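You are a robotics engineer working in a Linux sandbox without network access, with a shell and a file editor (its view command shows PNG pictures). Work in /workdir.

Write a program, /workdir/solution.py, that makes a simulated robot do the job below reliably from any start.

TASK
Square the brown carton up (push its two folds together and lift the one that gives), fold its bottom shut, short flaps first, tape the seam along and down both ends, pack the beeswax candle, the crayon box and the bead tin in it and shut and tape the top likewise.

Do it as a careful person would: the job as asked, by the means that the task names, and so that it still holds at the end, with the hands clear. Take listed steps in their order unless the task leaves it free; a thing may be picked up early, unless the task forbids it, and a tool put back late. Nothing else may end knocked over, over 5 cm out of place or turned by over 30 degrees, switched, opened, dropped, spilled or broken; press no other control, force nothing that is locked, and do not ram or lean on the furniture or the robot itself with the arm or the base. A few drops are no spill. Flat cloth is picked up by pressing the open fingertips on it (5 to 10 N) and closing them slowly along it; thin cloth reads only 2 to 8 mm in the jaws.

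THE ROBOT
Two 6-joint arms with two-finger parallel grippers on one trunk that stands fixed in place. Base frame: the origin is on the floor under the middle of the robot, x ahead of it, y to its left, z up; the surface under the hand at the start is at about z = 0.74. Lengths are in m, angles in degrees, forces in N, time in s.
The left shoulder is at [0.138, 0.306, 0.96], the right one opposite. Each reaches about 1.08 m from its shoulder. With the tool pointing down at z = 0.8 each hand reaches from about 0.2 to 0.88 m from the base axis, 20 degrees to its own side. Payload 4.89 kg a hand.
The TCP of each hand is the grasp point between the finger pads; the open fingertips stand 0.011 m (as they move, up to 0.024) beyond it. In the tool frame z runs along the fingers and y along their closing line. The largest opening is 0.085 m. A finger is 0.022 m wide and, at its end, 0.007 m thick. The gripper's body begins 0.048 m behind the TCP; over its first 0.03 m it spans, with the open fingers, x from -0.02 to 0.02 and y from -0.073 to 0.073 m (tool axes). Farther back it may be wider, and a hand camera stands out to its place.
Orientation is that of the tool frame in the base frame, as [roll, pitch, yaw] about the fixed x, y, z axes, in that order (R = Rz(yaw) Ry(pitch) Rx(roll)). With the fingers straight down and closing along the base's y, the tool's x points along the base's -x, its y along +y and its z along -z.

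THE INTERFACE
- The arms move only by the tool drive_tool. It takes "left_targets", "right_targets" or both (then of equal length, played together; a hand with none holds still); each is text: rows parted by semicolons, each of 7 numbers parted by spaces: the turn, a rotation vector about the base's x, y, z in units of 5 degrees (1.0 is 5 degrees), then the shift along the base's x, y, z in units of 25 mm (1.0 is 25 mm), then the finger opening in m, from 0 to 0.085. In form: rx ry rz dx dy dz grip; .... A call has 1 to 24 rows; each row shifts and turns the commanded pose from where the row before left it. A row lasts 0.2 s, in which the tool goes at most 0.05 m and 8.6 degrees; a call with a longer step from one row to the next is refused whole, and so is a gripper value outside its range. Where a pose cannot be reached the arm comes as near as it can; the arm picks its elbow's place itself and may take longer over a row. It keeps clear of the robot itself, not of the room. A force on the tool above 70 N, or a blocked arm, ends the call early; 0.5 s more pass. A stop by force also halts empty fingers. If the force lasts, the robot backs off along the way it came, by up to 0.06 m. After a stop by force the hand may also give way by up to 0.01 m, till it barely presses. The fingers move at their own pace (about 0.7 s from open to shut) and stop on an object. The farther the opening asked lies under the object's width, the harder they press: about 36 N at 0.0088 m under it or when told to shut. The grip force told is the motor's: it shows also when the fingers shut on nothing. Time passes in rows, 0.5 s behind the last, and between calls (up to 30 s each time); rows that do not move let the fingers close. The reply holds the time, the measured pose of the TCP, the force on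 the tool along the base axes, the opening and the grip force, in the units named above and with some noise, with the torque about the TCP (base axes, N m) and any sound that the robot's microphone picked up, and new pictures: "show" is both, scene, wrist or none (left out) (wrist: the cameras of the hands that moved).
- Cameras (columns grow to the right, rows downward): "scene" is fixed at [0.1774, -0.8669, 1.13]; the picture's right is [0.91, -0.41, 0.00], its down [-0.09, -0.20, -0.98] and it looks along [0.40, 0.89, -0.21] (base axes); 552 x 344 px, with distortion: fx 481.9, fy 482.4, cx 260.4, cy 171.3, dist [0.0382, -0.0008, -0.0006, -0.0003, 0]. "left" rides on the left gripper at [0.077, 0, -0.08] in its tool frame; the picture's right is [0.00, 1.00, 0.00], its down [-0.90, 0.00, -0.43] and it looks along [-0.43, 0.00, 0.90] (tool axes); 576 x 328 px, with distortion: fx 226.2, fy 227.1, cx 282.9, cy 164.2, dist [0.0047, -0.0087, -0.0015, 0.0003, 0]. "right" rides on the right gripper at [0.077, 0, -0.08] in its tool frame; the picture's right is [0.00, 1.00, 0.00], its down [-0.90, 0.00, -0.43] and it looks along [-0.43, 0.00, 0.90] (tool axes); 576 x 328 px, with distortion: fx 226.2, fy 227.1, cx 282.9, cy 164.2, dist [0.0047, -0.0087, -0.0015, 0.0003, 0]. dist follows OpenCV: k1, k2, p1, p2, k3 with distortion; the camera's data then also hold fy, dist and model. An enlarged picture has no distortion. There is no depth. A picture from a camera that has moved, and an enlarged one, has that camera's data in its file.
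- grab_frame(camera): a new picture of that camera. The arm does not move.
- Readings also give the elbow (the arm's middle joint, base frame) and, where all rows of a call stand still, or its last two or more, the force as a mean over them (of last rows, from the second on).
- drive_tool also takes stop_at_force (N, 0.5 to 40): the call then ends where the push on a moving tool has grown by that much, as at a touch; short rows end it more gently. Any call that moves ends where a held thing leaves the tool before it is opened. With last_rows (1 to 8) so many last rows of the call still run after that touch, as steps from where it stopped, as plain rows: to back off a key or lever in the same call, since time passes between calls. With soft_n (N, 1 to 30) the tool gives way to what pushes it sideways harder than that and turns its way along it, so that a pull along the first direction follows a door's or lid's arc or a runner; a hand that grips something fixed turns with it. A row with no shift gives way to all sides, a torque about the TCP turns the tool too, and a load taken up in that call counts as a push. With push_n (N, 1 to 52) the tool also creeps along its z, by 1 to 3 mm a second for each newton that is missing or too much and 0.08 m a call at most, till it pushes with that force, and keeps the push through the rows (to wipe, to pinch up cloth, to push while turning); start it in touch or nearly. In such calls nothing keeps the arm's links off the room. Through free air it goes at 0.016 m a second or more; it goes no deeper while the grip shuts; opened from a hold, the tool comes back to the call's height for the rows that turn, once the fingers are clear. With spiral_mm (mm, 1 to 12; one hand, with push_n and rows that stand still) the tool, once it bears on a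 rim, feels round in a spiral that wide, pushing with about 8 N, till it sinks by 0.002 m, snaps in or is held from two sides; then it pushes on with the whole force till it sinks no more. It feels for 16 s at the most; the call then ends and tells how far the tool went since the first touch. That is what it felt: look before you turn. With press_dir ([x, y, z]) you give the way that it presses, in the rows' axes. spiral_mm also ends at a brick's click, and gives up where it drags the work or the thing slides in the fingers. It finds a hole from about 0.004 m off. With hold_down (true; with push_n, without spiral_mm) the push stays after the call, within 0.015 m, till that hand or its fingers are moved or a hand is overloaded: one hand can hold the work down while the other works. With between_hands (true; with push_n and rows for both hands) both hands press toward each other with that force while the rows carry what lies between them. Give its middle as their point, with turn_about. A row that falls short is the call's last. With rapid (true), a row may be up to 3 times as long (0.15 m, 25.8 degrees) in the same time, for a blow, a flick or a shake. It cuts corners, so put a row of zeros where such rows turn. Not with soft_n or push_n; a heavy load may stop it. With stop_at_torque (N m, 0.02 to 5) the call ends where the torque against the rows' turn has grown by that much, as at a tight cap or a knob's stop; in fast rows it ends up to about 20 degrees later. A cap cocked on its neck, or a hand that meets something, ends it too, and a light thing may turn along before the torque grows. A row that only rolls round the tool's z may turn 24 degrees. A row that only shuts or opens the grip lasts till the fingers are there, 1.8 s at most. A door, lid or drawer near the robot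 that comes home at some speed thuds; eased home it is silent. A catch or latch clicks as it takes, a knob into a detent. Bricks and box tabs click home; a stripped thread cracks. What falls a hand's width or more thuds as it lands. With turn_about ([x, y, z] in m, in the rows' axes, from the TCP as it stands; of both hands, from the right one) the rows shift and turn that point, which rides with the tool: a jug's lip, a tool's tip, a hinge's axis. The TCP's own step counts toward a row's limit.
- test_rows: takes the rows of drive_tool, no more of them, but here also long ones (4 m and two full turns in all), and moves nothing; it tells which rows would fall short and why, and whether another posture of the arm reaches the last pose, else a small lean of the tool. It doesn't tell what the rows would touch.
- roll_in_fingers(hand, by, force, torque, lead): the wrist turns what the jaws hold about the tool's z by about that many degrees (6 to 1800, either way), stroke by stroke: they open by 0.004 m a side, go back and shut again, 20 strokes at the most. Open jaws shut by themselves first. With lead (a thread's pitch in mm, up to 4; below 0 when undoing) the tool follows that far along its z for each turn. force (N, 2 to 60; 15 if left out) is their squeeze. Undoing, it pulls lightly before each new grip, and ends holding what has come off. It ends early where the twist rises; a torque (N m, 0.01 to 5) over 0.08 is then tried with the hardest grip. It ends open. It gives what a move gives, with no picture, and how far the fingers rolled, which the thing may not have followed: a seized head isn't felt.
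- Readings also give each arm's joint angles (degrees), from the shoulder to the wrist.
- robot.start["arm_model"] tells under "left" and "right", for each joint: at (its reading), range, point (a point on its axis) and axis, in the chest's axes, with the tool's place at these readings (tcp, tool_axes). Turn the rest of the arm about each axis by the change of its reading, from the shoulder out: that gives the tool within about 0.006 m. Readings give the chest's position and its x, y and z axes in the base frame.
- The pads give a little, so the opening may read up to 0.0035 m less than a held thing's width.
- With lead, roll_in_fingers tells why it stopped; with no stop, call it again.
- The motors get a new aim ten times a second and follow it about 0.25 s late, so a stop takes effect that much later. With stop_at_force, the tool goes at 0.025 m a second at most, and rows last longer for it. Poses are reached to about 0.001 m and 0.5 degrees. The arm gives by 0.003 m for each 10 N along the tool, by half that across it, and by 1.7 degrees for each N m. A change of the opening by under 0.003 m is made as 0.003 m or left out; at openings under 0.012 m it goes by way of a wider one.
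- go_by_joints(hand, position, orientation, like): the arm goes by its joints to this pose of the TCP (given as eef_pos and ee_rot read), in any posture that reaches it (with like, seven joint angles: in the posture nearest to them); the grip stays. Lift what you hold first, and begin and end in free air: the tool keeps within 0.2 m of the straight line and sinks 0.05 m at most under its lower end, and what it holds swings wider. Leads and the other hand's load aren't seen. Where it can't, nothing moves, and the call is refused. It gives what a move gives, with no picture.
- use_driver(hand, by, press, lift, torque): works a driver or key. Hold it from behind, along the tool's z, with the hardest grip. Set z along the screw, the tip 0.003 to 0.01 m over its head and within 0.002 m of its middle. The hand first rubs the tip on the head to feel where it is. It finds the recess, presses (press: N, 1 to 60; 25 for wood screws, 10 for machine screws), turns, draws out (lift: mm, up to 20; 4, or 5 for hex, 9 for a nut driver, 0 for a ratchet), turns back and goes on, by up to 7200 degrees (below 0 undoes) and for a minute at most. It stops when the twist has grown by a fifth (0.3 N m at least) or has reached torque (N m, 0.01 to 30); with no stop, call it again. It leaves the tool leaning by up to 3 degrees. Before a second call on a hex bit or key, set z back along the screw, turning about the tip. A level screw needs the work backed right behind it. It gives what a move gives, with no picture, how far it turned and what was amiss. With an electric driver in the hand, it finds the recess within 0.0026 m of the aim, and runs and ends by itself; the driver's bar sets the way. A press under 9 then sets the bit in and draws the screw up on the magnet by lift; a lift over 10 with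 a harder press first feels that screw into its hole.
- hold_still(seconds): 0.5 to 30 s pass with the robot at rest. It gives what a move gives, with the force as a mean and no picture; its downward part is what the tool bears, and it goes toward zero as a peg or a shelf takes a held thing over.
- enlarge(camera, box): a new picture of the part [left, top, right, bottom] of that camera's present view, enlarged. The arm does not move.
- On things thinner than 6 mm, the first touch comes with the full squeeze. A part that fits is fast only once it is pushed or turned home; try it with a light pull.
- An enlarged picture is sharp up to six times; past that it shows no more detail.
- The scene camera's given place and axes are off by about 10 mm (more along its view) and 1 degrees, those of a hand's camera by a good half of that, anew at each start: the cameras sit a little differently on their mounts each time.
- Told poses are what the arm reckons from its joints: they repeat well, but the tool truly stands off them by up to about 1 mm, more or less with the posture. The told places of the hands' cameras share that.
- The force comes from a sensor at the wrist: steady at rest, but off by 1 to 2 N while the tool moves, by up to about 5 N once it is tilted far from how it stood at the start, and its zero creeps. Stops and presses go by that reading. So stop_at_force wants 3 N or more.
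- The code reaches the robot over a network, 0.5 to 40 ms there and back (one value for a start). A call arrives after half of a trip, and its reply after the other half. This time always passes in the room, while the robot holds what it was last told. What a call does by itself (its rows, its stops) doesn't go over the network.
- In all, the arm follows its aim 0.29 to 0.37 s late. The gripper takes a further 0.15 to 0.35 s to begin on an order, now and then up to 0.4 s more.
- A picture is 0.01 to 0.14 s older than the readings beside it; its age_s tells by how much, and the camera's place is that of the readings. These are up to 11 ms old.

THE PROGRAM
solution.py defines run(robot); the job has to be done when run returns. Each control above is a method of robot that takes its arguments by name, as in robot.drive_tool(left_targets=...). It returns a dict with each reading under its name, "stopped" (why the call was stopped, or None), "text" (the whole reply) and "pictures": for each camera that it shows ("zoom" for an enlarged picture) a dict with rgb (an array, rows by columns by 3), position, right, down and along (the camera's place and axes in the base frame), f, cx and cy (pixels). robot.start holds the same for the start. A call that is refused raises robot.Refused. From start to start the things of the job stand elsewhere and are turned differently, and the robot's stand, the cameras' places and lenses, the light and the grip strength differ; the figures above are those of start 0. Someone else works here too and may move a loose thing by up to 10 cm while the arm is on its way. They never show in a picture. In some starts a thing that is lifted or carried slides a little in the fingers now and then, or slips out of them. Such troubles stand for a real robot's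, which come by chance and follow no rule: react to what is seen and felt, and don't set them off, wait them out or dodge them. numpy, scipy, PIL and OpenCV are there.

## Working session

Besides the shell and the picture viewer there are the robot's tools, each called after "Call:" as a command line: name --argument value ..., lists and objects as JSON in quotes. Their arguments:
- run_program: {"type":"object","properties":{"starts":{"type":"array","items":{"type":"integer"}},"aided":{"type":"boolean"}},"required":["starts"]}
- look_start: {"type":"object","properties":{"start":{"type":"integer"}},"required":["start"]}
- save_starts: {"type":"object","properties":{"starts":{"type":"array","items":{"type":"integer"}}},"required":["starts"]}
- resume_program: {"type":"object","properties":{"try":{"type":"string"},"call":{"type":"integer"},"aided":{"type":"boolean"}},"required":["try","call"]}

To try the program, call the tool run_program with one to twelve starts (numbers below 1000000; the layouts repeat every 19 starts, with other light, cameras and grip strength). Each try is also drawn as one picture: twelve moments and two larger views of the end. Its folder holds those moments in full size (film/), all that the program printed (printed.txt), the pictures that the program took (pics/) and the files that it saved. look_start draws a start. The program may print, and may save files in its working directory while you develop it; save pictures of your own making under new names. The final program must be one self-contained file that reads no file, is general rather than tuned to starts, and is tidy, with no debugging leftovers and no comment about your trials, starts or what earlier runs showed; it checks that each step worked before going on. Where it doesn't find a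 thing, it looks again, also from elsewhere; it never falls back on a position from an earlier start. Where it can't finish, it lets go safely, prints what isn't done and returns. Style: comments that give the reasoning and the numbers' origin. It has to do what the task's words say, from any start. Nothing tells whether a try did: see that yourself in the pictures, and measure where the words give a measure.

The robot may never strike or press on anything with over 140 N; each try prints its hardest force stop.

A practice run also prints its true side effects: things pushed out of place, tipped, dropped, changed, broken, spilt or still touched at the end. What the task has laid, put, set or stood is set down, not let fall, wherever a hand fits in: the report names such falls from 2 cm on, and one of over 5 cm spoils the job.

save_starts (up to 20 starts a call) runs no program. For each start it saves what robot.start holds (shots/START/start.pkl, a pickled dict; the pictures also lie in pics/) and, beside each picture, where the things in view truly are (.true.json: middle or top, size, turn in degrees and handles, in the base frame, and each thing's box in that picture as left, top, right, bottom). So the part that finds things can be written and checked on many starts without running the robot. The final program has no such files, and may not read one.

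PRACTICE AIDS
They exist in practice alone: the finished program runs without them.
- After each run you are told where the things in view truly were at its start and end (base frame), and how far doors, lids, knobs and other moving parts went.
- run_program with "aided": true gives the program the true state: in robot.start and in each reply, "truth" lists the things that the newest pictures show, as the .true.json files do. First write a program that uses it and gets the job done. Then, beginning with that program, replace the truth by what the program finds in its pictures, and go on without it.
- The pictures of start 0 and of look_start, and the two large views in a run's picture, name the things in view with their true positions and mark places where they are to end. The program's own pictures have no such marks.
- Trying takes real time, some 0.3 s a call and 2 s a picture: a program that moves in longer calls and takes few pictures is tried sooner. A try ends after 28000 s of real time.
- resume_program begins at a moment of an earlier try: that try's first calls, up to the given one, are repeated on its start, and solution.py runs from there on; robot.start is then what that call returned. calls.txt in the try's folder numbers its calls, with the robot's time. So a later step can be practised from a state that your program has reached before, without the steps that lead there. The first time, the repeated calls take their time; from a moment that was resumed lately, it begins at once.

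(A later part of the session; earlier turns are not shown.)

```bash
cd /workdir && cat src/c_vision.py src/d_things.py
```

```text
# ---------------------------------------------------------------- pictures

class Camera:
    """A hand camera: its white balance, and how far it sits from its told place (shift, then turn, in its own axes)."""
    SPREAD = [0.008, 0.008, 0.015, 0.012, 0.012, 0.012]     # that error as the robot's description gives it, m and rad

    def __init__(self, picture):
        self.error = np.zeros(6)
        # The table fills much of the first picture; its red and blue are 0.82 and 0.87 of its green.
        rgb = cv2.GaussianBlur(picture['rgb'].astype(np.float32), (0, 0), 1) + 8
        red, green, blue = rgb.transpose(2, 0, 1)
        table = (green > 1.1 * red) & (green > blue) & (green > 60)
        self.gains = np.ones(3, np.float32)
        if table.mean() > 0.03:
            self.gains[::2] = 0.82 / np.median((red / green)[table]), 0.87 / np.median((blue / green)[table])


class View:
    """One picture, freed of distortion and colour cast, with its colours sorted into classes."""

    def __init__(self, picture, camera):
        self.camera = camera
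        self.told = np.array(picture['position']), np.column_stack([picture[k] for k in ('right', 'down', 'along')])
        self.lens = np.array([[picture['f'], 0, picture['cx']],
                              [0, picture.get('fy', picture['f']), picture['cy']], [0, 0, 1]])
        rgb = picture['rgb'].astype(np.float32)
        free = np.ones(rgb.shape[:2], np.float32)
        if picture.get('dist') is not None:
            rgb, free = (cv2.undistort(m, self.lens, np.array(picture['dist'], float)) for m in (rgb, free))
        self.rgb = rgb * camera.gains
        # The camera's own fingers come into the picture from below, no farther than 6 degrees
        # under its axis; there, whatever is near to black is taken for them.
        soft = cv2.GaussianBlur(self.rgb, (0, 0), 0.8)
        self.light = np.percentile(soft[..., 1], 75)
        below = np.arange(len(rgb))[:, None] > picture['cy'] + 0.09 * picture['f']
        grey = np.ptp(soft, axis=2) < 0.15 * self.light
        own = below & grey & (soft.max(axis=2) < 0.42 * self.light)
        own = cv2.morphologyEx(np.uint8(own), cv2.MORPH_OPEN, np.ones((5, 5), np.uint8))
        self.free = (cv2.dilate(own, np.ones((17, 17), np.uint8)) == 0) & (free > 0.99)
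        # Classes by the logarithms of red and blue over green, which shade leaves nearly as they are.
        r, g, b = np.log(soft + 8).transpose(2, 0, 1)
        u, v, bright = r - g, b - g, soft[..., 1] / self.light
        self.colour = {
            'green': ramp(-u, 0.05, 0.14) * ramp(-v, -0.03, 0.05),
            'tan': ramp(u, 0.05, 0.15) * ramp(-v, 0.1, 0.2) * ramp(-u, -0.7, -0.55),
            'blue': ramp(v - u, 0.2, 0.35) * ramp(-u, 0.04, 0.1) * ramp(v, 0.05, 0.15),
            'purple': ramp(v, 0.1, 0.2) * ramp(u, 0.03, 0.1) * ramp(v - u, -0.03, 0.03),
            'red': ramp(u, 0.55, 0.75) * ramp(0.6 * u - np.abs(v), 0, 0.1),
            'yellow': ramp(-v - 1.6 * u, 0.05, 0.3) * ramp(u, 0.03, 0.1) * ramp(bright, 0.45, 0.7),
            'white': ramp(-np.hypot(u, v), -0.16, -0.1) * ramp(bright, 0.6, 0.8),
        }

    def pose(self):
        (place, axes), error = self.told, self.camera.error
        return place + axes @ error[:3], axes @ Rotation.from_rotvec(error[3:]).as_matrix()

    def project(self, points):
        place, axes = self.pose()
        seen = (np.asarray(points) - place) @ axes @ self.lens.T
        return seen[..., :2] / np.maximum(seen[..., 2:], 0.005)

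    def read(self, layer, pixels):
        """A layer's values at these pixels (rows by columns by 2), zero outside the picture."""
        pixels = np.clip(pixels, -9, 9999).astype(np.float32)
        return cv2.remap(layer.astype(np.float32), pixels, None, cv2.INTER_LINEAR)


STEP = 0.005    # cell size of the plans in which things are sought


def plan(views, height, middle, half, colours):
    """The colours that the views show on a level plane: 1 there, -1 not there, 0 unseen."""
    offsets = np.arange(-half, half + STEP / 2, STEP)
    x, y = np.meshgrid(middle[0] + offsets, middle[1] + offsets)
    cells = np.dstack([x, y, np.full_like(x, TABLE + height)])
    total, layers = 1e-3, dict.fromkeys(colours, 0)
    for view in views:
        pixels = view.project(cells)
        weight = view.read(view.free, pixels) * (0.4 / np.linalg.norm(cells - view.pose()[0], axis=2)) ** 4
        total = total + weight
        for name in layers:
            layers[name] = layers[name] + weight * (2 * view.read(view.colour[name], pixels) - 1)
    return cells, {name: np.float32(layer / total) for name, layer in layers.items()}


def search(views, thing, middle, radius, headings):
    """The pose at which the plan looks most like the thing's patches of colour, and how well (0 to 1)."""
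    cells, layers = plan(views, thing.top, middle, radius + thing.reach, {p[0] for p in thing.patches})
    n = int(thing.reach / STEP)
    x, y = np.meshgrid(*[np.arange(-n, n + 1) * STEP] * 2)
    within = np.linalg.norm(cells[..., :2] - middle[:2], axis=2) <= radius
    best = -np.inf, None
    for angle in headings:
        u, v = cos(angle) * x + sin(angle) * y, cos(angle) * y - sin(angle) * x
        score = 0
        for colour, weight, shape in thing.patches:
            mask = np.float32(shape(u, v))
            score = score + weight * cv2.filter2D(layers[colour], -1, mask / mask.sum())
        score = np.where(within, score, -1)
        at = np.unravel_index(score.argmax(), score.shape)
        if score[at] > best[0]:
            best = score[at], np.array([*cells[at][:2], angle])
    return best[1], best[0]


def outline(view, solids):
    """Points on the outline that convex solids make in a view, as (corner, corner, share, solid)."""
    corners = [view.project(s) for s in solids]
    hulls = [cv2.convexHull(np.float32(c), returnPoints=False)[:, 0] for c in corners]
    first = np.cumsum([0] + [len(s) for s in solids])
    rows = []
    for k, hull in enumerate(hulls):
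        for a, b in zip(hull, np.roll(hull, -1)):
            n = int(np.clip(np.linalg.norm(corners[k][a] - corners[k][b]) / 4, 1, 100))
            rows += [(first[k] + a, first[k] + b, (i + 0.5) / n, k) for i in range(n)]
    a, b, share, solid = np.array(rows).T
    a, b, solid, share = a.astype(int), b.astype(int), solid.astype(int), share[:, None]
    points = np.concatenate(solids)
    pixels, along = view.project(points[a] * (1 - share) + points[b] * share), np.concatenate(corners)
    along = along[b] - along[a]
    outward = along[:, ::-1] * [1, -1] / np.maximum(np.linalg.norm(along, axis=1, keepdims=True), 1e-9)
    covered = np.zeros(view.free.shape, np.uint8)
    for c, hull in zip(corners, hulls):
        cv2.fillConvexPoly(covered, np.int32(np.clip(c[hull], -1e5, 1e5) * 16), 1, shift=4)
    keep = view.read(covered, (pixels + 2.5 * outward)[None])[0] < 0.5
    for side in (-3, 3):
        keep &= view.read(view.free, (pixels + side * outward)[None])[0] > 0.99
    return a[keep], b[keep], share[keep], solid[keep], pixels[keep], outward[keep]


def sweep(views, model, numbers, radius):
    """The numbers with that place and heading at which a model's outline best parts tan from other colours."""
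    solids, middle = [s for s, _ in model(numbers)], np.array([*numbers[:2], 0])
    offsets = np.arange(-radius, radius + 0.005, 0.01)
    moves = box(offsets, offsets, range(-30, 31, 6))
    turns = Rotation.from_euler('z', moves[:, 2:], degrees=True).as_matrix()
    points, score = np.concatenate(solids) - middle, -np.linalg.norm(moves * [1, 1, 0.002], axis=1)
    for view in views:
        a, b, share, _, _, outward = (column[::3] for column in outline(view, solids))
        if len(a):
            edge = points[a] * (1 - share) + points[b] * share
            pixels = view.project(np.einsum('fij,nj->fni', turns, edge) + (middle + moves * [1, 1, 0])[:, None])
            inside, outside = (view.read(view.colour['tan'], pixels + side * outward) for side in (-6, 6))
            score = score + ((inside - outside) * view.read(view.free, pixels + 6 * outward)).sum(axis=1)
    return np.r_[numbers[:3] + moves[score.argmax()], numbers[3:]]


def fit(views, model, start, spread, reaches=(10, 6, 3, 2)):
    """Move a model till its outline lies on the edges in the views.

    model(numbers) gives convex solids, each with the mix of red, green and blue that is higher
    inside it than around it. spread tells how far each number may well be off at the start.
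    Returns the numbers and the share of the outline that is confirmed.
    """
    numbers, spread = np.array(start, float), np.array(spread, float)
    mixes = [tuple(mix) for _, mix in model(numbers)]
    layers = [{mix: cv2.GaussianBlur(v.rgb @ np.float32(mix), (0, 0), 0.8) / v.light for mix in set(mixes)}
              for v in views]
    for reach in reaches:
        solids, edges = [s for s, _ in model(numbers)], []
        steps = np.arange(-reach - 1, reach + 1.01, 0.25)
        for view, layer in zip(views, layers):
            a, b, share, solid, pixels, outward = outline(view, solids)
            if not len(a):
                continue
            across = pixels[:, None] + steps[:, None] * outward[:, None]
            values = {mix: view.read(layer[mix], across) for mix in layer}
            values = np.array([values[mixes[k]][i] for i, k in enumerate(solid)])
            fall = (values[:, :-8] - values[:, 8:]) * (view.read(view.free, across)[:, 4:-4] > 0.99)
            peak = (fall * np.exp(-0.5 * (steps[4:-4] / reach) ** 2)).argmax(axis=1)
            near = np.abs(np.arange(fall.shape[1]) - peak[:, None]) <= 6
            strength = fall[np.arange(len(peak)), peak]
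            mass = np.maximum(fall - 0.7 * strength[:, None], 0) * near + 1e-9
            offset = (mass * steps[4:-4]).sum(axis=1) / mass.sum(axis=1)
            edges.append((view, a, b, share, pixels + offset[:, None] * outward, outward, ramp(strength, 0.03, 0.1)))
        if not edges:
            return numbers, 0.0

        def gaps(trial):
            points = np.concatenate([s for s, _ in model(trial)])
            return np.concatenate([((view.project(points[a] * (1 - share) + points[b] * share) - found)
                                    * outward).sum(axis=1) for view, a, b, share, found, outward, _ in edges])

        weight = np.concatenate([e[-1] for e in edges])
        for _ in range(4):
            gap = gaps(numbers)
            slopes = np.column_stack([(gaps(numbers + 0.01 * d) - gap) / 0.01 for d in np.diag(spread)])
            trust = weight / (1 + (gap / (0.3 * reach)) ** 2)
            normal = slopes.T @ (trust[:, None] * slopes) + np.eye(len(spread))
            numbers -= spread * np.linalg.solve(normal, slopes.T @ (trust * gap) + (numbers - start) / spread)
    return numbers, np.mean(weight * (np.abs(gaps(numbers)) < 1.5))


def tape_contrast(view, frame, point, normal):
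    """How far the colour at a point of the seam differs from the card's on both sides; 0 if it is hidden.

    The tape is 0.048 wide. It shows as a deeper orange or as a gleam, so any difference counts.
    """
    points = placed(frame, point + np.outer((-0.014, -0.008, 0.008, 0.014, -0.042, -0.034, 0.034, 0.042), Y))
    pixels = view.project(points)[None]
    if view.read(view.free, pixels).min() < 0.99 or unit(view.pose()[0] - points[0]) @ turn(Z, frame[2]) @ normal < 0.3:
        return 0.0
    colours = np.log(view.read(cv2.GaussianBlur(view.rgb, (0, 0), 1), pixels)[0] + 8)
    return np.linalg.norm(colours[:4].mean(axis=0) - colours[4:].mean(axis=0))


# ---------------------------------------------------------------- the things
# Sizes are in m, in each thing's own frame, with z from the table top.

WARM, COLD, LIGHT = (1, -1, 0), (-0.7, -0.3, 1), (0, 1, 0)      # colour mixes for fit()


def rectangle(x, y, rim=0.0):
    """A rectangle of these half sizes, or else the band of width rim around it."""
    if rim:
        return lambda u, v: rectangle(x + rim, y + rim)(u, v) & ~rectangle(x, y)(u, v)
    return lambda u, v: (np.abs(u) < x) & (np.abs(v) < y)


def ring(inner, outer, x=0.0, y=0.0):
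    return lambda u, v: (np.hypot(u - x, v - y) >= inner) & (np.hypot(u - x, v - y) < outer)


class Thing:
    """What a thing looks like: patches of colour at the height of its top, and solids."""

    def __init__(self, name, top, reach, patches, solids, headings=(0,), width=None):
        self.name, self.top, self.reach, self.width = name, top, reach, width
        self.patches, self.solids, self.headings = patches, solids, headings

    def model(self, pose):
        """A fourth number of the pose, if there is one, is the height that the thing stands on."""
        return [(placed(pose, solid + sum(pose[3:]) * Z), mix) for solid, mix in self.solids]


# The flat carton: x runs from its left fold to its right one. The flaps are 4 mm narrower than the walls.
FLAT = Thing('flat carton', 0.01, 0.25,
             [('tan', 0.6, rectangle(0.18, 0.12)), ('green', 0.4, rectangle(0.19, 0.13, 0.02))],
             [(box((-0.1865, 0.1865), (-0.05, 0.05), (0.001, 0.009)), WARM),
              (box((-0.182, 0.182), (-0.1255, 0.1255), (0.001, 0.011)), WARM)], range(-180, 0, 5))

# The tape gun lies on its side: x runs from the handle's end to the roller, the roll is to the left.
GUN = Thing('tape gun', 0.05, 0.17,
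            [('blue', 0.35, ring(0, 0.034, 0.036, 0.011)), ('tan', 0.25, ring(0.04, 0.051, 0.036, 0.011)),
             ('blue', 0.4, lambda u, v: rectangle(0.055, 0.009)(u + 0.092, v + 0.0175))],
            [(box((-0.153, -0.03), (-0.028, -0.007), (0.012, 0.046)), COLD),
             (drum(0.036, 0.011, 0.038, (0.054,)), COLD)], range(-180, 180, 6), width=0.022)

# On its other side it shows the metal plate, which leaves an arc of the roll to be seen; the handle's end is down.
GUN_FLIPPED = Thing('tape gun', 0.045, 0.17,
                    [('tan', 0.35, lambda u, v: ring(0.04, 0.051, 0.036, -0.011)(u, v) & (v < -0.03)),
                     ('green', -0.15, lambda u, v: rectangle(0.05, 0.02)(u - 0.02, v)),
                     ('blue', 0.5, lambda u, v: rectangle(0.05, 0.009)(u + 0.097, v - 0.0185))],
                    [(box((-0.153, -0.04), (0.008, 0.029), (0.004, 0.038)) @ turn(Y, 4) + 0.007 * Z, COLD)],
                    range(-180, 180, 6), width=0.022)

# Or it stands on the rim of its roll and the end of its handle, which slopes by 21 degrees; the plate is to the right.
GUN_ON_EDGE = Thing('tape gun', 0.06, 0.17,
                    [('tan', 0.5, lambda u, v: rectangle(0.04, 0.02)(u - 0.04, v)),
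                     ('blue', 0.5, lambda u, v: rectangle(0.05, 0.014)(u + 0.085, v))],
                    [(box((0, 0.123), (-0.017, 0.017), (0, 0.021)) @ turn(Y, 21) - 0.14 * X, COLD),
                     (drum(0, 0, 0.052, (-0.025, 0.025)) @ turn(X, 90) + [0.04, 0, 0.052], WARM)],
                    range(-180, 180, 6), width=0.034)

GUN_BODY = [box((-0.153, 0), (-0.029, -0.006), (0,)), drum(0.036, 0.011, 0.052, (0,)),
            np.r_[drum(0.141, -0.048, 0.013, (0,)), drum(0.06, -0.01, 0.03, (0,))]]       # seen from above

BOARD = 0.008   # thickness of the board that the three things lie on
CANDLE = Thing('beeswax candle', BOARD + 0.035, 0.05,
               [('yellow', 0.5, ring(0, 0.023)), ('yellow', -0.3, ring(0.034, 0.046)), ('tan', -0.2, ring(0.034, 0.046))],
               [(drum(0, 0, 0.025, (0, 0.035)), (0, 1, -1))], width=0.05)
CRAYONS = Thing('crayon box', BOARD + 0.03, 0.07,
                [('white', 0.5, rectangle(0.041, 0.023)), ('white', -0.5, rectangle(0.046, 0.029, 0.012))],
                [(box((-0.0425, 0.0425), (-0.025, 0.025), (0.03,)), LIGHT)], range(0, 180, 6), width=0.05)
TIN = Thing('bead tin', BOARD + 0.03, 0.05,
            [('purple', 0.5, ring(0, 0.025)), ('purple', -0.5, ring(0.036, 0.048))],
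            [(drum(0, 0, 0.027, (0, 0.03)), (0, -1, 1))], width=0.054)
GOODS = CANDLE, CRAYONS, TIN

# The ways that each thing may lie after a fall.
LIES = {GUN: (GUN, GUN_FLIPPED, GUN_ON_EDGE), CANDLE: (CANDLE,), CRAYONS: (CRAYONS,), TIN: (TIN,)}


# The leaflet's foot: x points to its back. It is an A3 sheet that leans back by 27 degrees.
LEAFLET = Thing('leaflet', 0.0, 0.27,
                [('white', 0.5, lambda u, v: rectangle(0.015, 0.205)(u - 0.018, v)),
                 ('white', -0.5, lambda u, v: rectangle(0.015, 0.205, 0.03)(u - 0.018, v) & (u < 0.02))],
                [], range(-80, 81, 4))
FLAT_OUTLINE = np.array([[x, y, 0] for x in np.linspace(-0.1865, 0.1865, 13) for y in np.linspace(-0.1255, 0.1255, 9)
                         if abs(x) > 0.18 or abs(y) > 0.12])


# The carton: its flaps hinge 0.1117 and 0.0767 from its middle and are 0.075 long. The long flaps'
# hinges (the rim) lie 0.101 apart, the short flaps' 4 mm inside that at either end.
HALF_LENGTH, HALF_WIDTH = 0.1117, 0.0767
RIM = {'bottom': 0.177, 'top': 0.103}       # its height when that end is up
FOOT = box((-0.114, 0, 0.114), (-0.0785, 0.0785), (0,))


def standing(end):
    """Model of the carton with this end up: pose, skew, and the left, right, near and far flaps' angles."""
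    def model(numbers):
        solids = [box((-0.114, 0.114), (-0.0785, 0.0785), (0.002, RIM[end]))]
        for inward, angle in zip((-Y, Y, X, -X), numbers[4:]):
            out, half, drop = (HALF_WIDTH, 0.107, 0) if inward[1] else (HALF_LENGTH, 0.072, 0.004)
            axes = [np.cross(Z, inward), sin(angle) * inward + cos(angle) * Z, sin(angle) * Z - cos(angle) * inward]
            solids.append(box((-half, half), (0, 0.075), (-0.0015, 0.002)) @ axes + (RIM[end] - drop) * Z - out * inward)
        return [(placed(numbers, s + s[:, 1:2] * sin(numbers[3]) * X), WARM) for s in solids]
    return model


def lying(far):
    """Model of the carton on a short wall, reaching from 0.126 before its walls' middle to far behind it."""
    def model(numbers):
        solid = box((-0.126, far), (-0.0785, 0.0785), (0.001, 0.226))
        return [(placed(numbers, solid + solid[:, 2:] * (sin(numbers[3]) * Y + (cos(numbers[3]) - 1) * Z)), WARM)]
    return model


# For each state of the carton: its model, the height to look at, the model's further numbers, and their spread.
# Lying open it leans over by its own weight; folded long flaps spring back half way.
STATES = {'squared': (lying(0.126), 0.13, [19], [5]), 'on its end': (lying(0.0555), 0.13, [0], [2])}
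for _end in RIM:
    STATES[_end + ' open'] = standing(_end), RIM[_end] - 0.02, [0, 0, 0, 0, 0], [3, 5, 5, 5, 5]
    STATES[_end + ' folded'] = standing(_end), RIM[_end] - 0.02, [0, 48, 46, 87, 87], [2, 6, 6, 1, 1]
    STATES[_end + ' shut'] = standing(_end), RIM[_end] - 0.02, [0, 90, 90, 90, 90], [2, 1, 1, 1, 1]
```

```bash
cd /workdir && cat src/e_look.py src/f_room.py src/g_poses.py
```

```text
# ---------------------------------------------------------------- finding things

class Eyes:
    """Takes the hands' cameras to where they see a thing, and measures it."""

    def __init__(self, robot, arms):
        self.robot, self.arms = robot, arms
        self.cameras = {hand: Camera(robot.start['pictures'][hand]) for hand in HANDS}
        self.first = [View(robot.start['pictures'][hand], self.cameras[hand]) for hand in HANDS]

    def look(self, hand):
        if self.arms.off_aim(hand) and np.linalg.norm(self.arms.force(hand)) < 3:
            self.arms.take_pose(hand)       # the aim has drifted at a stop
        return View(self.robot.grab_frame(camera=hand)['pictures'][hand], self.cameras[hand])

    @staticmethod
    def viewpoint(hand, pose, height, distance, facing, lean=0.0):
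        """A pose from which the part of the picture above the fingers shows a place from this distance."""
        target = np.array([pose[0], pose[1], TABLE + height]) - 0.02 * level(facing)
        inward = np.cross((target - BASE[hand]) * [1, 1, 0], Z)
        options = []
        for extra in range(0, 61, 5):       # a far place is seen at a slant
            R = turn(inward, extra) @ leaning(level(facing), lean)
            options.append((target - (distance - 0.08) * R[:, 2], R, 0.085))
        return max(options, key=lambda o: min(slack(hand, *o[:2]), 15))

    def survey(self):
        """Find the carton, the gun and the goods, and look at them from all sides; returns the views and the places."""
        views, self.first = self.first, []      # a second survey begins afresh: a thing may have been moved
        starts = {hand: np.array(self.robot.start[hand + '_eef_pos']) for hand in HANDS}
        facing = heading(np.cross(starts['left'] - starts['right'], Z))
        for shift in (-0.04 * X, 0.12 * X, 0.2 * Y, -0.2 * Y):
            self.arms.travel(**{hand: self.viewpoint(hand, starts[hand] + shift, 0, 0.5, facing) for hand in HANDS})
            views += [self.look(hand) for hand in HANDS]
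            found = {t: search(views, t, sum(starts.values()) / 2, 0.75, t.headings) for t in (FLAT, GUN, TIN)}
            if all(score > 0.45 for _, score in found.values()):
                break
        else:
            raise Failed('the carton, the tape gun and the goods are not all to be seen')
        flat, gun, tin = (found[t][0] for t in (FLAT, GUN, TIN))
        goods = search(views, CRAYONS, tin, 0.2, CRAYONS.headings)[0]
        facing = heading(goods - gun) - 90
        for turned, lean in ((60, 10), (-60, 0)):
            self.arms.travel(left=self.viewpoint('left', 0.6 * goods + 0.4 * flat, 0, 0.42, facing - turned, lean),
                             right=self.viewpoint('right', 0.65 * gun + 0.35 * flat, 0, 0.42, facing + turned, lean))
            views += [self.look(hand) for hand in HANDS]
        self.arms.travel(left=self.viewpoint('left', goods, 0.03, 0.3, facing),
                         right=self.viewpoint('right', gun - 0.03 * level(gun[2]), 0.03, 0.33, facing))
        views += [self.look(hand) for hand in HANDS]
        self.arms.travel(left=self.viewpoint('left', flat, 0, 0.4, facing))
        views.append(self.look('left'))
        places = {thing: search(views, thing, near, 0.05, thing.headings)[0] for thing, near in ((FLAT, flat), (GUN, gun))}
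        places.update({thing: np.r_[search(views, thing, goods, 0.2, thing.headings)[0], BOARD] for thing in GOODS})
        return views, self.calibrate(views, places)

    def calibrate(self, views, places):
        """Find where the cameras truly sit, and the things' exact places, from the things' known sizes."""
        def all_places(numbers):
            return {thing: np.r_[place, places[thing][3:]] for thing, place in zip(places, numbers[12:].reshape(-1, 3))}

        def scene(numbers):
            for camera, error in zip(self.cameras.values(), numbers[:12].reshape(2, 6)):
                camera.error = error
            return [solid for thing, place in all_places(numbers).items() for solid in thing.model(place)]

        start = np.concatenate([np.zeros(12)] + [place[:3] for place in places.values()])
        numbers, confirmed = fit(views, scene, start, Camera.SPREAD * 2 + [0.02, 0.02, 8] * len(places), (16, 12, 9, 6, 4, 3, 2))
        log('calibrated', confirmed, numbers[:12], list(all_places(numbers).values()))
        if confirmed < 0.7:
            raise Failed('the pictures do not agree on where the things are')
        return all_places(numbers)

    @staticmethod
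    def measure(views, thing, near):
        """A thing's place, if it is within some 15 mm of this one, and the share of its outline that is confirmed."""
        place, confirmed = fit(views, thing.model, near, (0.02, 0.02, 8, 0.005)[:len(near)], (16, 10, 6, 3, 2))
        log('measure', thing.name, place, place - near, confirmed)
        return place, confirmed

    def recognise(self, view, thing, near):
        """The way that a thing lies within 0.25 of a place, where exactly, and how sure that is (0 to 1)."""
        options = []
        for lie in LIES[thing]:
            rough, likeness = search([view], lie, near, 0.25, lie.headings)
            place, confirmed = self.measure([view], lie, np.r_[rough, near[3:]])
            options.append((lie, place, 0.7 * likeness + 0.3 * confirmed))
        log('recognise', thing.name, [o[1:] for o in options])
        return max(options, key=lambda option: option[2])

    def locate(self, thing, hand, near):
        """Look at a thing from right above. If it has been moved or has fallen, it is sought all around.

        Returns the way that it lies, its place and the view.
        """
        spots = [near[:3] + shift for shift in (0 * X, -0.1 * X, 0.12 * X, 0.25 * Y, -0.25 * Y)]
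        for _ in range(8):
            spot = spots.pop(0)
            self.arms.travel(**{hand: self.viewpoint(hand, spot, 0, 0.48, heading(spot - BASE[hand]))})
            view = self.look(hand)
            lie, place, sure = self.recognise(view, thing, np.r_[spot, near[3:]])
            if sure > 0.62 and np.linalg.norm((place[:3] - spot)[:2]) < 0.06:
                return lie, place, view
            if sure > 0.62:
                spots.insert(0, place[:3])
            if not spots:
                break
        raise Failed(f'the {thing.name} is not to be seen')

    def look_aslant(self, frame, height, distance=0.43, lean=22):
        """Pictures of a place from its left and its right near corner, by the hands that are free."""
        hands = [hand for hand in HANDS if hand not in self.arms.loads]
        self.arms.travel(**{hand: self.viewpoint(hand, frame, height, distance, frame[2] - 55 * SIDE[hand], lean)
                            for hand in hands})
        return [self.look(hand) for hand in hands]


# ---------------------------------------------------------------- room to work

class Room:
    """The table as a map of what is free, and how easily the arms can take a pose over it."""
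    LOW = 0.06      # the height of all that lies about: the gun is the thickest thing, 0.058

    def __init__(self, views, flat, gun):
        # A spot is free if any one picture shows the table there, or if the carton or the gun lies on it.
        self.cells = plan([], 0, flat, 0.9, ())[0]
        free = np.zeros(self.cells.shape[:2], np.uint8)
        for view in views:
            free |= view.read(view.colour['green'] * view.free, view.project(self.cells)) > 0.6
        self.draw(free, placed(flat, FLAT_OUTLINE * 1.02), 1)
        for solid in GUN_BODY:
            self.draw(free, placed(gun, (solid[:, None] + drum(0, 0, 0.015, (0,))).reshape(-1, 3)), 1)
        free = cv2.morphologyEx(free, cv2.MORPH_OPEN, np.ones((2, 2), np.uint8))
        free = cv2.morphologyEx(free, cv2.MORPH_CLOSE, np.ones((3, 3), np.uint8))
        labels = cv2.connectedComponents(free)[1]
        free = np.uint8(labels == labels[len(free) // 2, len(free) // 2])
        table = cv2.fillConvexPoly(np.zeros_like(free), cv2.convexHull(cv2.findNonZero(free)), 1)
        self.to_edge = self.distances(table)
        self.free = free | (self.to_edge < 0.015)
        self.mark_gun(gun)
        leaflet, score = search(views, LEAFLET, flat, 0.55, LEAFLET.headings)
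        self.leaflet = leaflet if score > 0.45 else None

    def mark_gun(self, pose):
        """Enter where the gun lies; None takes it off the map."""
        free = self.free.copy()
        for solid in GUN_BODY if pose is not None else ():
            self.draw(free, placed(pose, solid), 0)
        self.to_things = self.distances(free)

    @staticmethod
    def distances(inside):
        inside = np.uint8(inside)
        return STEP * (cv2.distanceTransform(inside, cv2.DIST_L2, 5) - cv2.distanceTransform(1 - inside, cv2.DIST_L2, 5))

    def index(self, points):
        return np.int32(np.clip(np.round((points[..., :2] - self.cells[0, 0, :2]) / STEP), 0, len(self.cells) - 1))

    def draw(self, layer, points, value):
        cv2.fillConvexPoly(layer, cv2.convexHull(self.index(points)), value)

    def lookup(self, layer, points):
        index = self.index(points)
        return layer[index[..., 1], index[..., 0]]

    def gaps(self, points, low=LOW):
        """How far these points are from the leaflet and from the low things on the table."""
        height = points[..., 2] - TABLE
        beside, above = self.lookup(self.to_things, points), height - low
        gaps = np.where(above > 0, np.hypot(np.maximum(beside, 0), above), beside)
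        if self.leaflet is not None:
            u, v, _ = np.moveaxis((points - [*self.leaflet[:2], 0]) @ turn(Z, self.leaflet[2]), -1, 0)
            out = np.array([sin(27) * height - cos(27) * u, np.abs(v) - 0.21, height - 0.265, u - 0.2])
            gaps = np.minimum(gaps, np.linalg.norm(np.maximum(out, 0), axis=0) + np.minimum(out.max(axis=0), 0))
        return gaps

    def ease(self, frames, why=None, load=None, gaps=None, **ways):
        """For each frame (x, y, heading), how easily the hands take these poses, given in that frame.

        1 stands for 15 degrees to spare in every joint and 15 mm around the arms; below 0 it can't be done.
        """
        frames = np.atleast_2d(frames)
        turns = Rotation.from_euler('z', frames[:, 2:], degrees=True).as_matrix()
        scores, arms = {}, []
        for hand, way in ways.items():
            p = all_placed(frames, [g[0] for g in way])
            R = turns[:, None] @ np.array([g[1] for g in way])
            spare, _, arm = posture(hand, p, R)
            own = np.array([gripper(g[2]) + (load if load and hand == 'right' else []) for g in way])
            balls = np.concatenate([p[:, :, None] + np.einsum('fnij,nkj->fnki', R, own[..., :3]), arm], axis=2)
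            radii = np.r_[own[0, :, 3], [0.06] * 3, [0.05] * 2, 0.105, 0.08, 0.08, 0.085, 0.095]     # the last five with the robot's own margin
            arms.append((balls, radii))
            x, y, z = np.moveaxis(balls[:, :, :-7], -1, 0)
            trunk = np.minimum(np.hypot(x, y) - 0.08, np.hypot(np.maximum(x - 0.15, 0), np.maximum(z - 0.8, 0)))
            scores[hand + ' reach'] = spare / 15
            scores[hand + ' things'] = ((gaps or self.gaps)(balls) - radii).min(axis=2) / 0.015
            scores[hand + ' table'] = (balls[:, :, 4:, 2] - TABLE - radii[4:]).min(axis=2) / 0.015
            scores[hand + ' trunk'] = (trunk - radii[:-7]).min(axis=2) / 0.015
            scores[hand + ' itself'] = between_balls(balls[:, :, :-9], radii[:-9], balls[:, :, -4:], radii[-4:]) / 0.015
        if len(arms) == 2:
            (left, left_radii), (right, right_radii) = arms
            scores['arms'] = np.minimum(between_balls(left[:, :, -10:], left_radii[-10:], right, right_radii),
                                        between_balls(left, left_radii, right[:, :, -10:], right_radii[-10:])) / 0.015
        if why is not None: why.update({k: v[0] for k, v in scores.items()})
        return np.min([score.min(axis=1) for score in scores.values()], axis=0)


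def gripper(opening):
    """Balls (x, y, z, radius) in the tool frame that stand for fingertips, knuckles, body and camera."""
    y = opening / 2
    return [(0, side * at, z, r) for at, z, r in ((y + 0.003, tip(opening) - 0.008, 0.012), (0.3 * y + 0.042, -0.05, 0.02))
            for side in (1, -1)] + [(-0.01, 0, -0.1, 0.045), (0, 0, -0.17, 0.045), (0.08, 0, -0.1, 0.028)]


def between_balls(a, a_radii, b, b_radii):
    return (np.linalg.norm(a[..., None, :] - b[..., None, :, :], axis=-1) - a_radii[:, None] - b_radii).min(axis=(-1, -2))


# ---------------------------------------------------------------- where the hands go
# Poses are (position, orientation, opening) in the carton's frame: x along the seam and away from
# the robot, y to the left, z from the table top.


def on(frame, pose):
    """A pose, or a list of them, taken from a frame (x, y, heading) to the base frame."""
    if isinstance(pose, list):
        return [on(frame, p) for p in pose]
    return placed(frame, pose[0]), turn(Z, frame[2]) @ pose[1], pose[2]


def shifted(pose, by):
    return pose[0] + by, pose[1], pose[2]


def fingertips(point, R, opening):
    """The pose that puts the middle between the fingertips at a point."""
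    return np.asarray(point, float) - tip(opening) * R[:, 2], R, opening


def at_fold(hand, angle, squeeze, lap=0.003, lean=0.0):
    """A hand's two fingers against a fold of the carton, which rests on its lowest hinge at y = 0.

    The wall from that hinge to the fold (0.22 on the left, 0.15 on the right) has risen by angle.
    The fingers stand squeeze too close, and reach down past the fold by lap.
    """
    side = SIDE[hand]
    wall = 0.22 if hand == 'left' else 0.15
    R = leaning(-side * Y, lean)
    point = np.array([0, side * wall * cos(angle), 0.0035 + wall * sin(angle)])
    point += (0.0123 - squeeze) * R[:, 0] + lap * R[:, 2]      # half a finger's width and half the board
    if angle > 45:                          # a steep wall meets the leaning fingers' tips before their sides
        point += side * Y * max(lap, 0) * sin(max(lean + angle - 90, 0))
    point[2] = max(point[2], 0.0005 + 0.011 * sin(lean))
    return fingertips(point, R, 0.05)


def at_wall(hand, height, slope, gap):
    """A hand's two fingers on the middle of a long wall; slope turns both hands about the line between them."""
    inward, along = -SIDE[hand] * Y, sin(slope) * X - cos(slope) * Z
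    R = tool(cos(40) * inward + sin(40) * along, sin(40) * inward - cos(40) * along)
    return fingertips(height * Z - (0.0785 + gap) * inward - 0.011 * R[:, 0], R, 0.07)


def on_flap(hinge, inward, angle, radius, R, opening, off=0.0):
    """Fingertips on the outside of a flap that has been folded inward by angle, radius from its hinge."""
    normal = sin(angle) * Z - cos(angle) * inward
    off += 0.0015 + 0.011 * abs(normal @ R[:, 0]) + 0.007 * abs(normal @ R[:, 1]) / (2 if opening else 1)    # half a board, half a finger
    return fingertips(hinge + radius * (sin(angle) * inward + cos(angle) * Z) + off * normal, R, opening)


def on_far_flap(rim, angle, off=0.0):
    """The right hand, wide open along the seam: its far finger folds the far short flap."""
    pose = on_flap(np.array([HALF_LENGTH, -0.018, rim - 0.004]), -X, angle, np.interp(angle, (0, 90), (0.06, 0.066)),
                   leaning(Y, 0), 0.085, off)
    return shifted(pose, -0.046 * X)


def on_near_flap(rim, angle, off=0.0, turned=0.0):
    return on_flap(np.array([-HALF_LENGTH, -0.012, rim - 0.004]), X, angle, np.interp(angle, (0, 90), (0.06, 0.04)),
                   leaning(level(turned), np.interp(angle, (0, 90), (20, 40))), 0.0, off)


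def on_long_flap(hand, rim, angle, lean, off=0.0, turned=0.0):
    side = SIDE[hand]
    return on_flap(np.array([0, side * HALF_WIDTH, rim]), -side * Y, angle, np.interp(angle, (0, 90), (0.062, 0.048)),
                   leaning(level(-side * (90 - turned)), lean), 0.0, off)


# How the hand holds the gun: where along the handle, how high over its middle, and the fingers' slant towards
# its nose. It is taken close to the roll. Lifted, it sags till the handle's end bears on the hand, 6 degrees on.
TAKEN, HELD = np.array([-0.052, 0, 35]), np.array([-0.052, 0, 41])
ROLLER = np.array([0.141, -0.048, 0.029])


def at_gun(hold):
    """The hand at the handle, in the frame of the lying gun."""
    return np.array([hold[0], -0.0175, 0.029 + hold[1]]), leaning(X, hold[2]), 0.0


def gun_in_hand(hand_pose, hold):
    """Model of the held gun: its handle, its roll, and the roller with the tape around it."""
    p, R, _ = at_gun(hold)
    solids = (GUN.solids[0], (drum(0.036, 0.011, 0.052, (0.005, 0.053)), WARM), (drum(*ROLLER[:2], 0.0125, (0.005, 0.053)), WARM))
    return [(hand_pose[0] + (solid - p) @ R @ hand_pose[1].T, mix) for solid, mix in solids]


def tipping(lie, camera):
    """The hand that takes a fallen gun from above, and the same hand when it has rolled the gun to the right.

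    Such a roll takes a flipped gun onto its edge, and from there onto its plate. It goes past the angle
    at which the gun balances, 60 and 20 degrees. The grip is behind the plate's end; camera is its heading.
    """
    R = leaning(level(camera + 180), 0)
    if lie is GUN_FLIPPED:
        return (np.array([-0.07, 0.0185, 0.028]), R, 0.0), (np.array([-0.07, 0, 0.064]), turn(Y, -8) @ turn(X, 72) @ R, 0.0)
    return (np.array([-0.07, 0, 0.04]), R, 0.0), (np.array([-0.07, 0, 0.046]), turn(X, 45) @ R, 0.0)


def at_goods(lean, off=0.0):
    """The hand at one of the goods, in its frame; the fingertips stay 7 mm over what it stands on."""
    return np.array([off, 0, 0.028]), leaning(X, lean), 0.075


def gun_axes(dive):
    """The gun standing over the seam with its nose pointing away, and down by dive."""
    nose = cos(dive) * X - sin(dive) * Z
    return np.column_stack([nose, np.cross(-Y, nose), -Y])


def with_roller(point, dive, hold=HELD):
    """The right hand's pose that puts the roller's middle at a point."""
    axes, (p, R, opening) = gun_axes(dive), at_gun(hold)
    return point + axes @ (p - ROLLER), axes @ R, opening


def on_seam(x, z, facing, dive, force, hold):
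    """The roller pressed on the carton at (x, z), where its face looks away from the robot (0), up (90) or back (180).

    Arm and grip give 0.4 mm a newton along the gun, and 1.5 mm across it.
    """
    normal, lever = cos(facing) * X + sin(facing) * Z, unit(gun_axes(dive) @ (ROLLER - at_gun(hold)[0]))
    give = 0.0015 * normal - 0.0011 * lever * (lever @ normal)
    return with_roller(np.array([x, 0, z]) + 0.012 * normal - force * give, dive, hold)


def facing_gun(top):
    """The left hand over the near end; its camera looks along the seam, between the open fingers."""
    return fingertips([-0.08, 0.025, top + 0.11], leaning(X, 60), 0.085)


def over_end(top, side, lean):
    """A hand whose camera looks back and down at the far (1) or near (-1) end wall, between the open fingers."""
    R = leaning(-side * X, -lean)
    camera = np.array([side * 0.114, 0, top - 0.03]) + 0.23 * (side * sin(33) * X + cos(33) * Z)
    return camera - R @ [0.077, 0, -0.08], R, 0.085


def on_both_flaps(top, lean):
    """The left hand with a finger on each long flap, at the near end."""
    return fingertips([-0.08, 0, top + 0.011 * sin(lean)], leaning(X, lean), 0.07)


def beside_seam(top, towards):
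    """The left hand, shut, on the left long flap and clear of the gun's track."""
    return fingertips([0.06, 0.025, top + 0.011 * sin(45)], leaning(level(towards), 45), 0.0)
```

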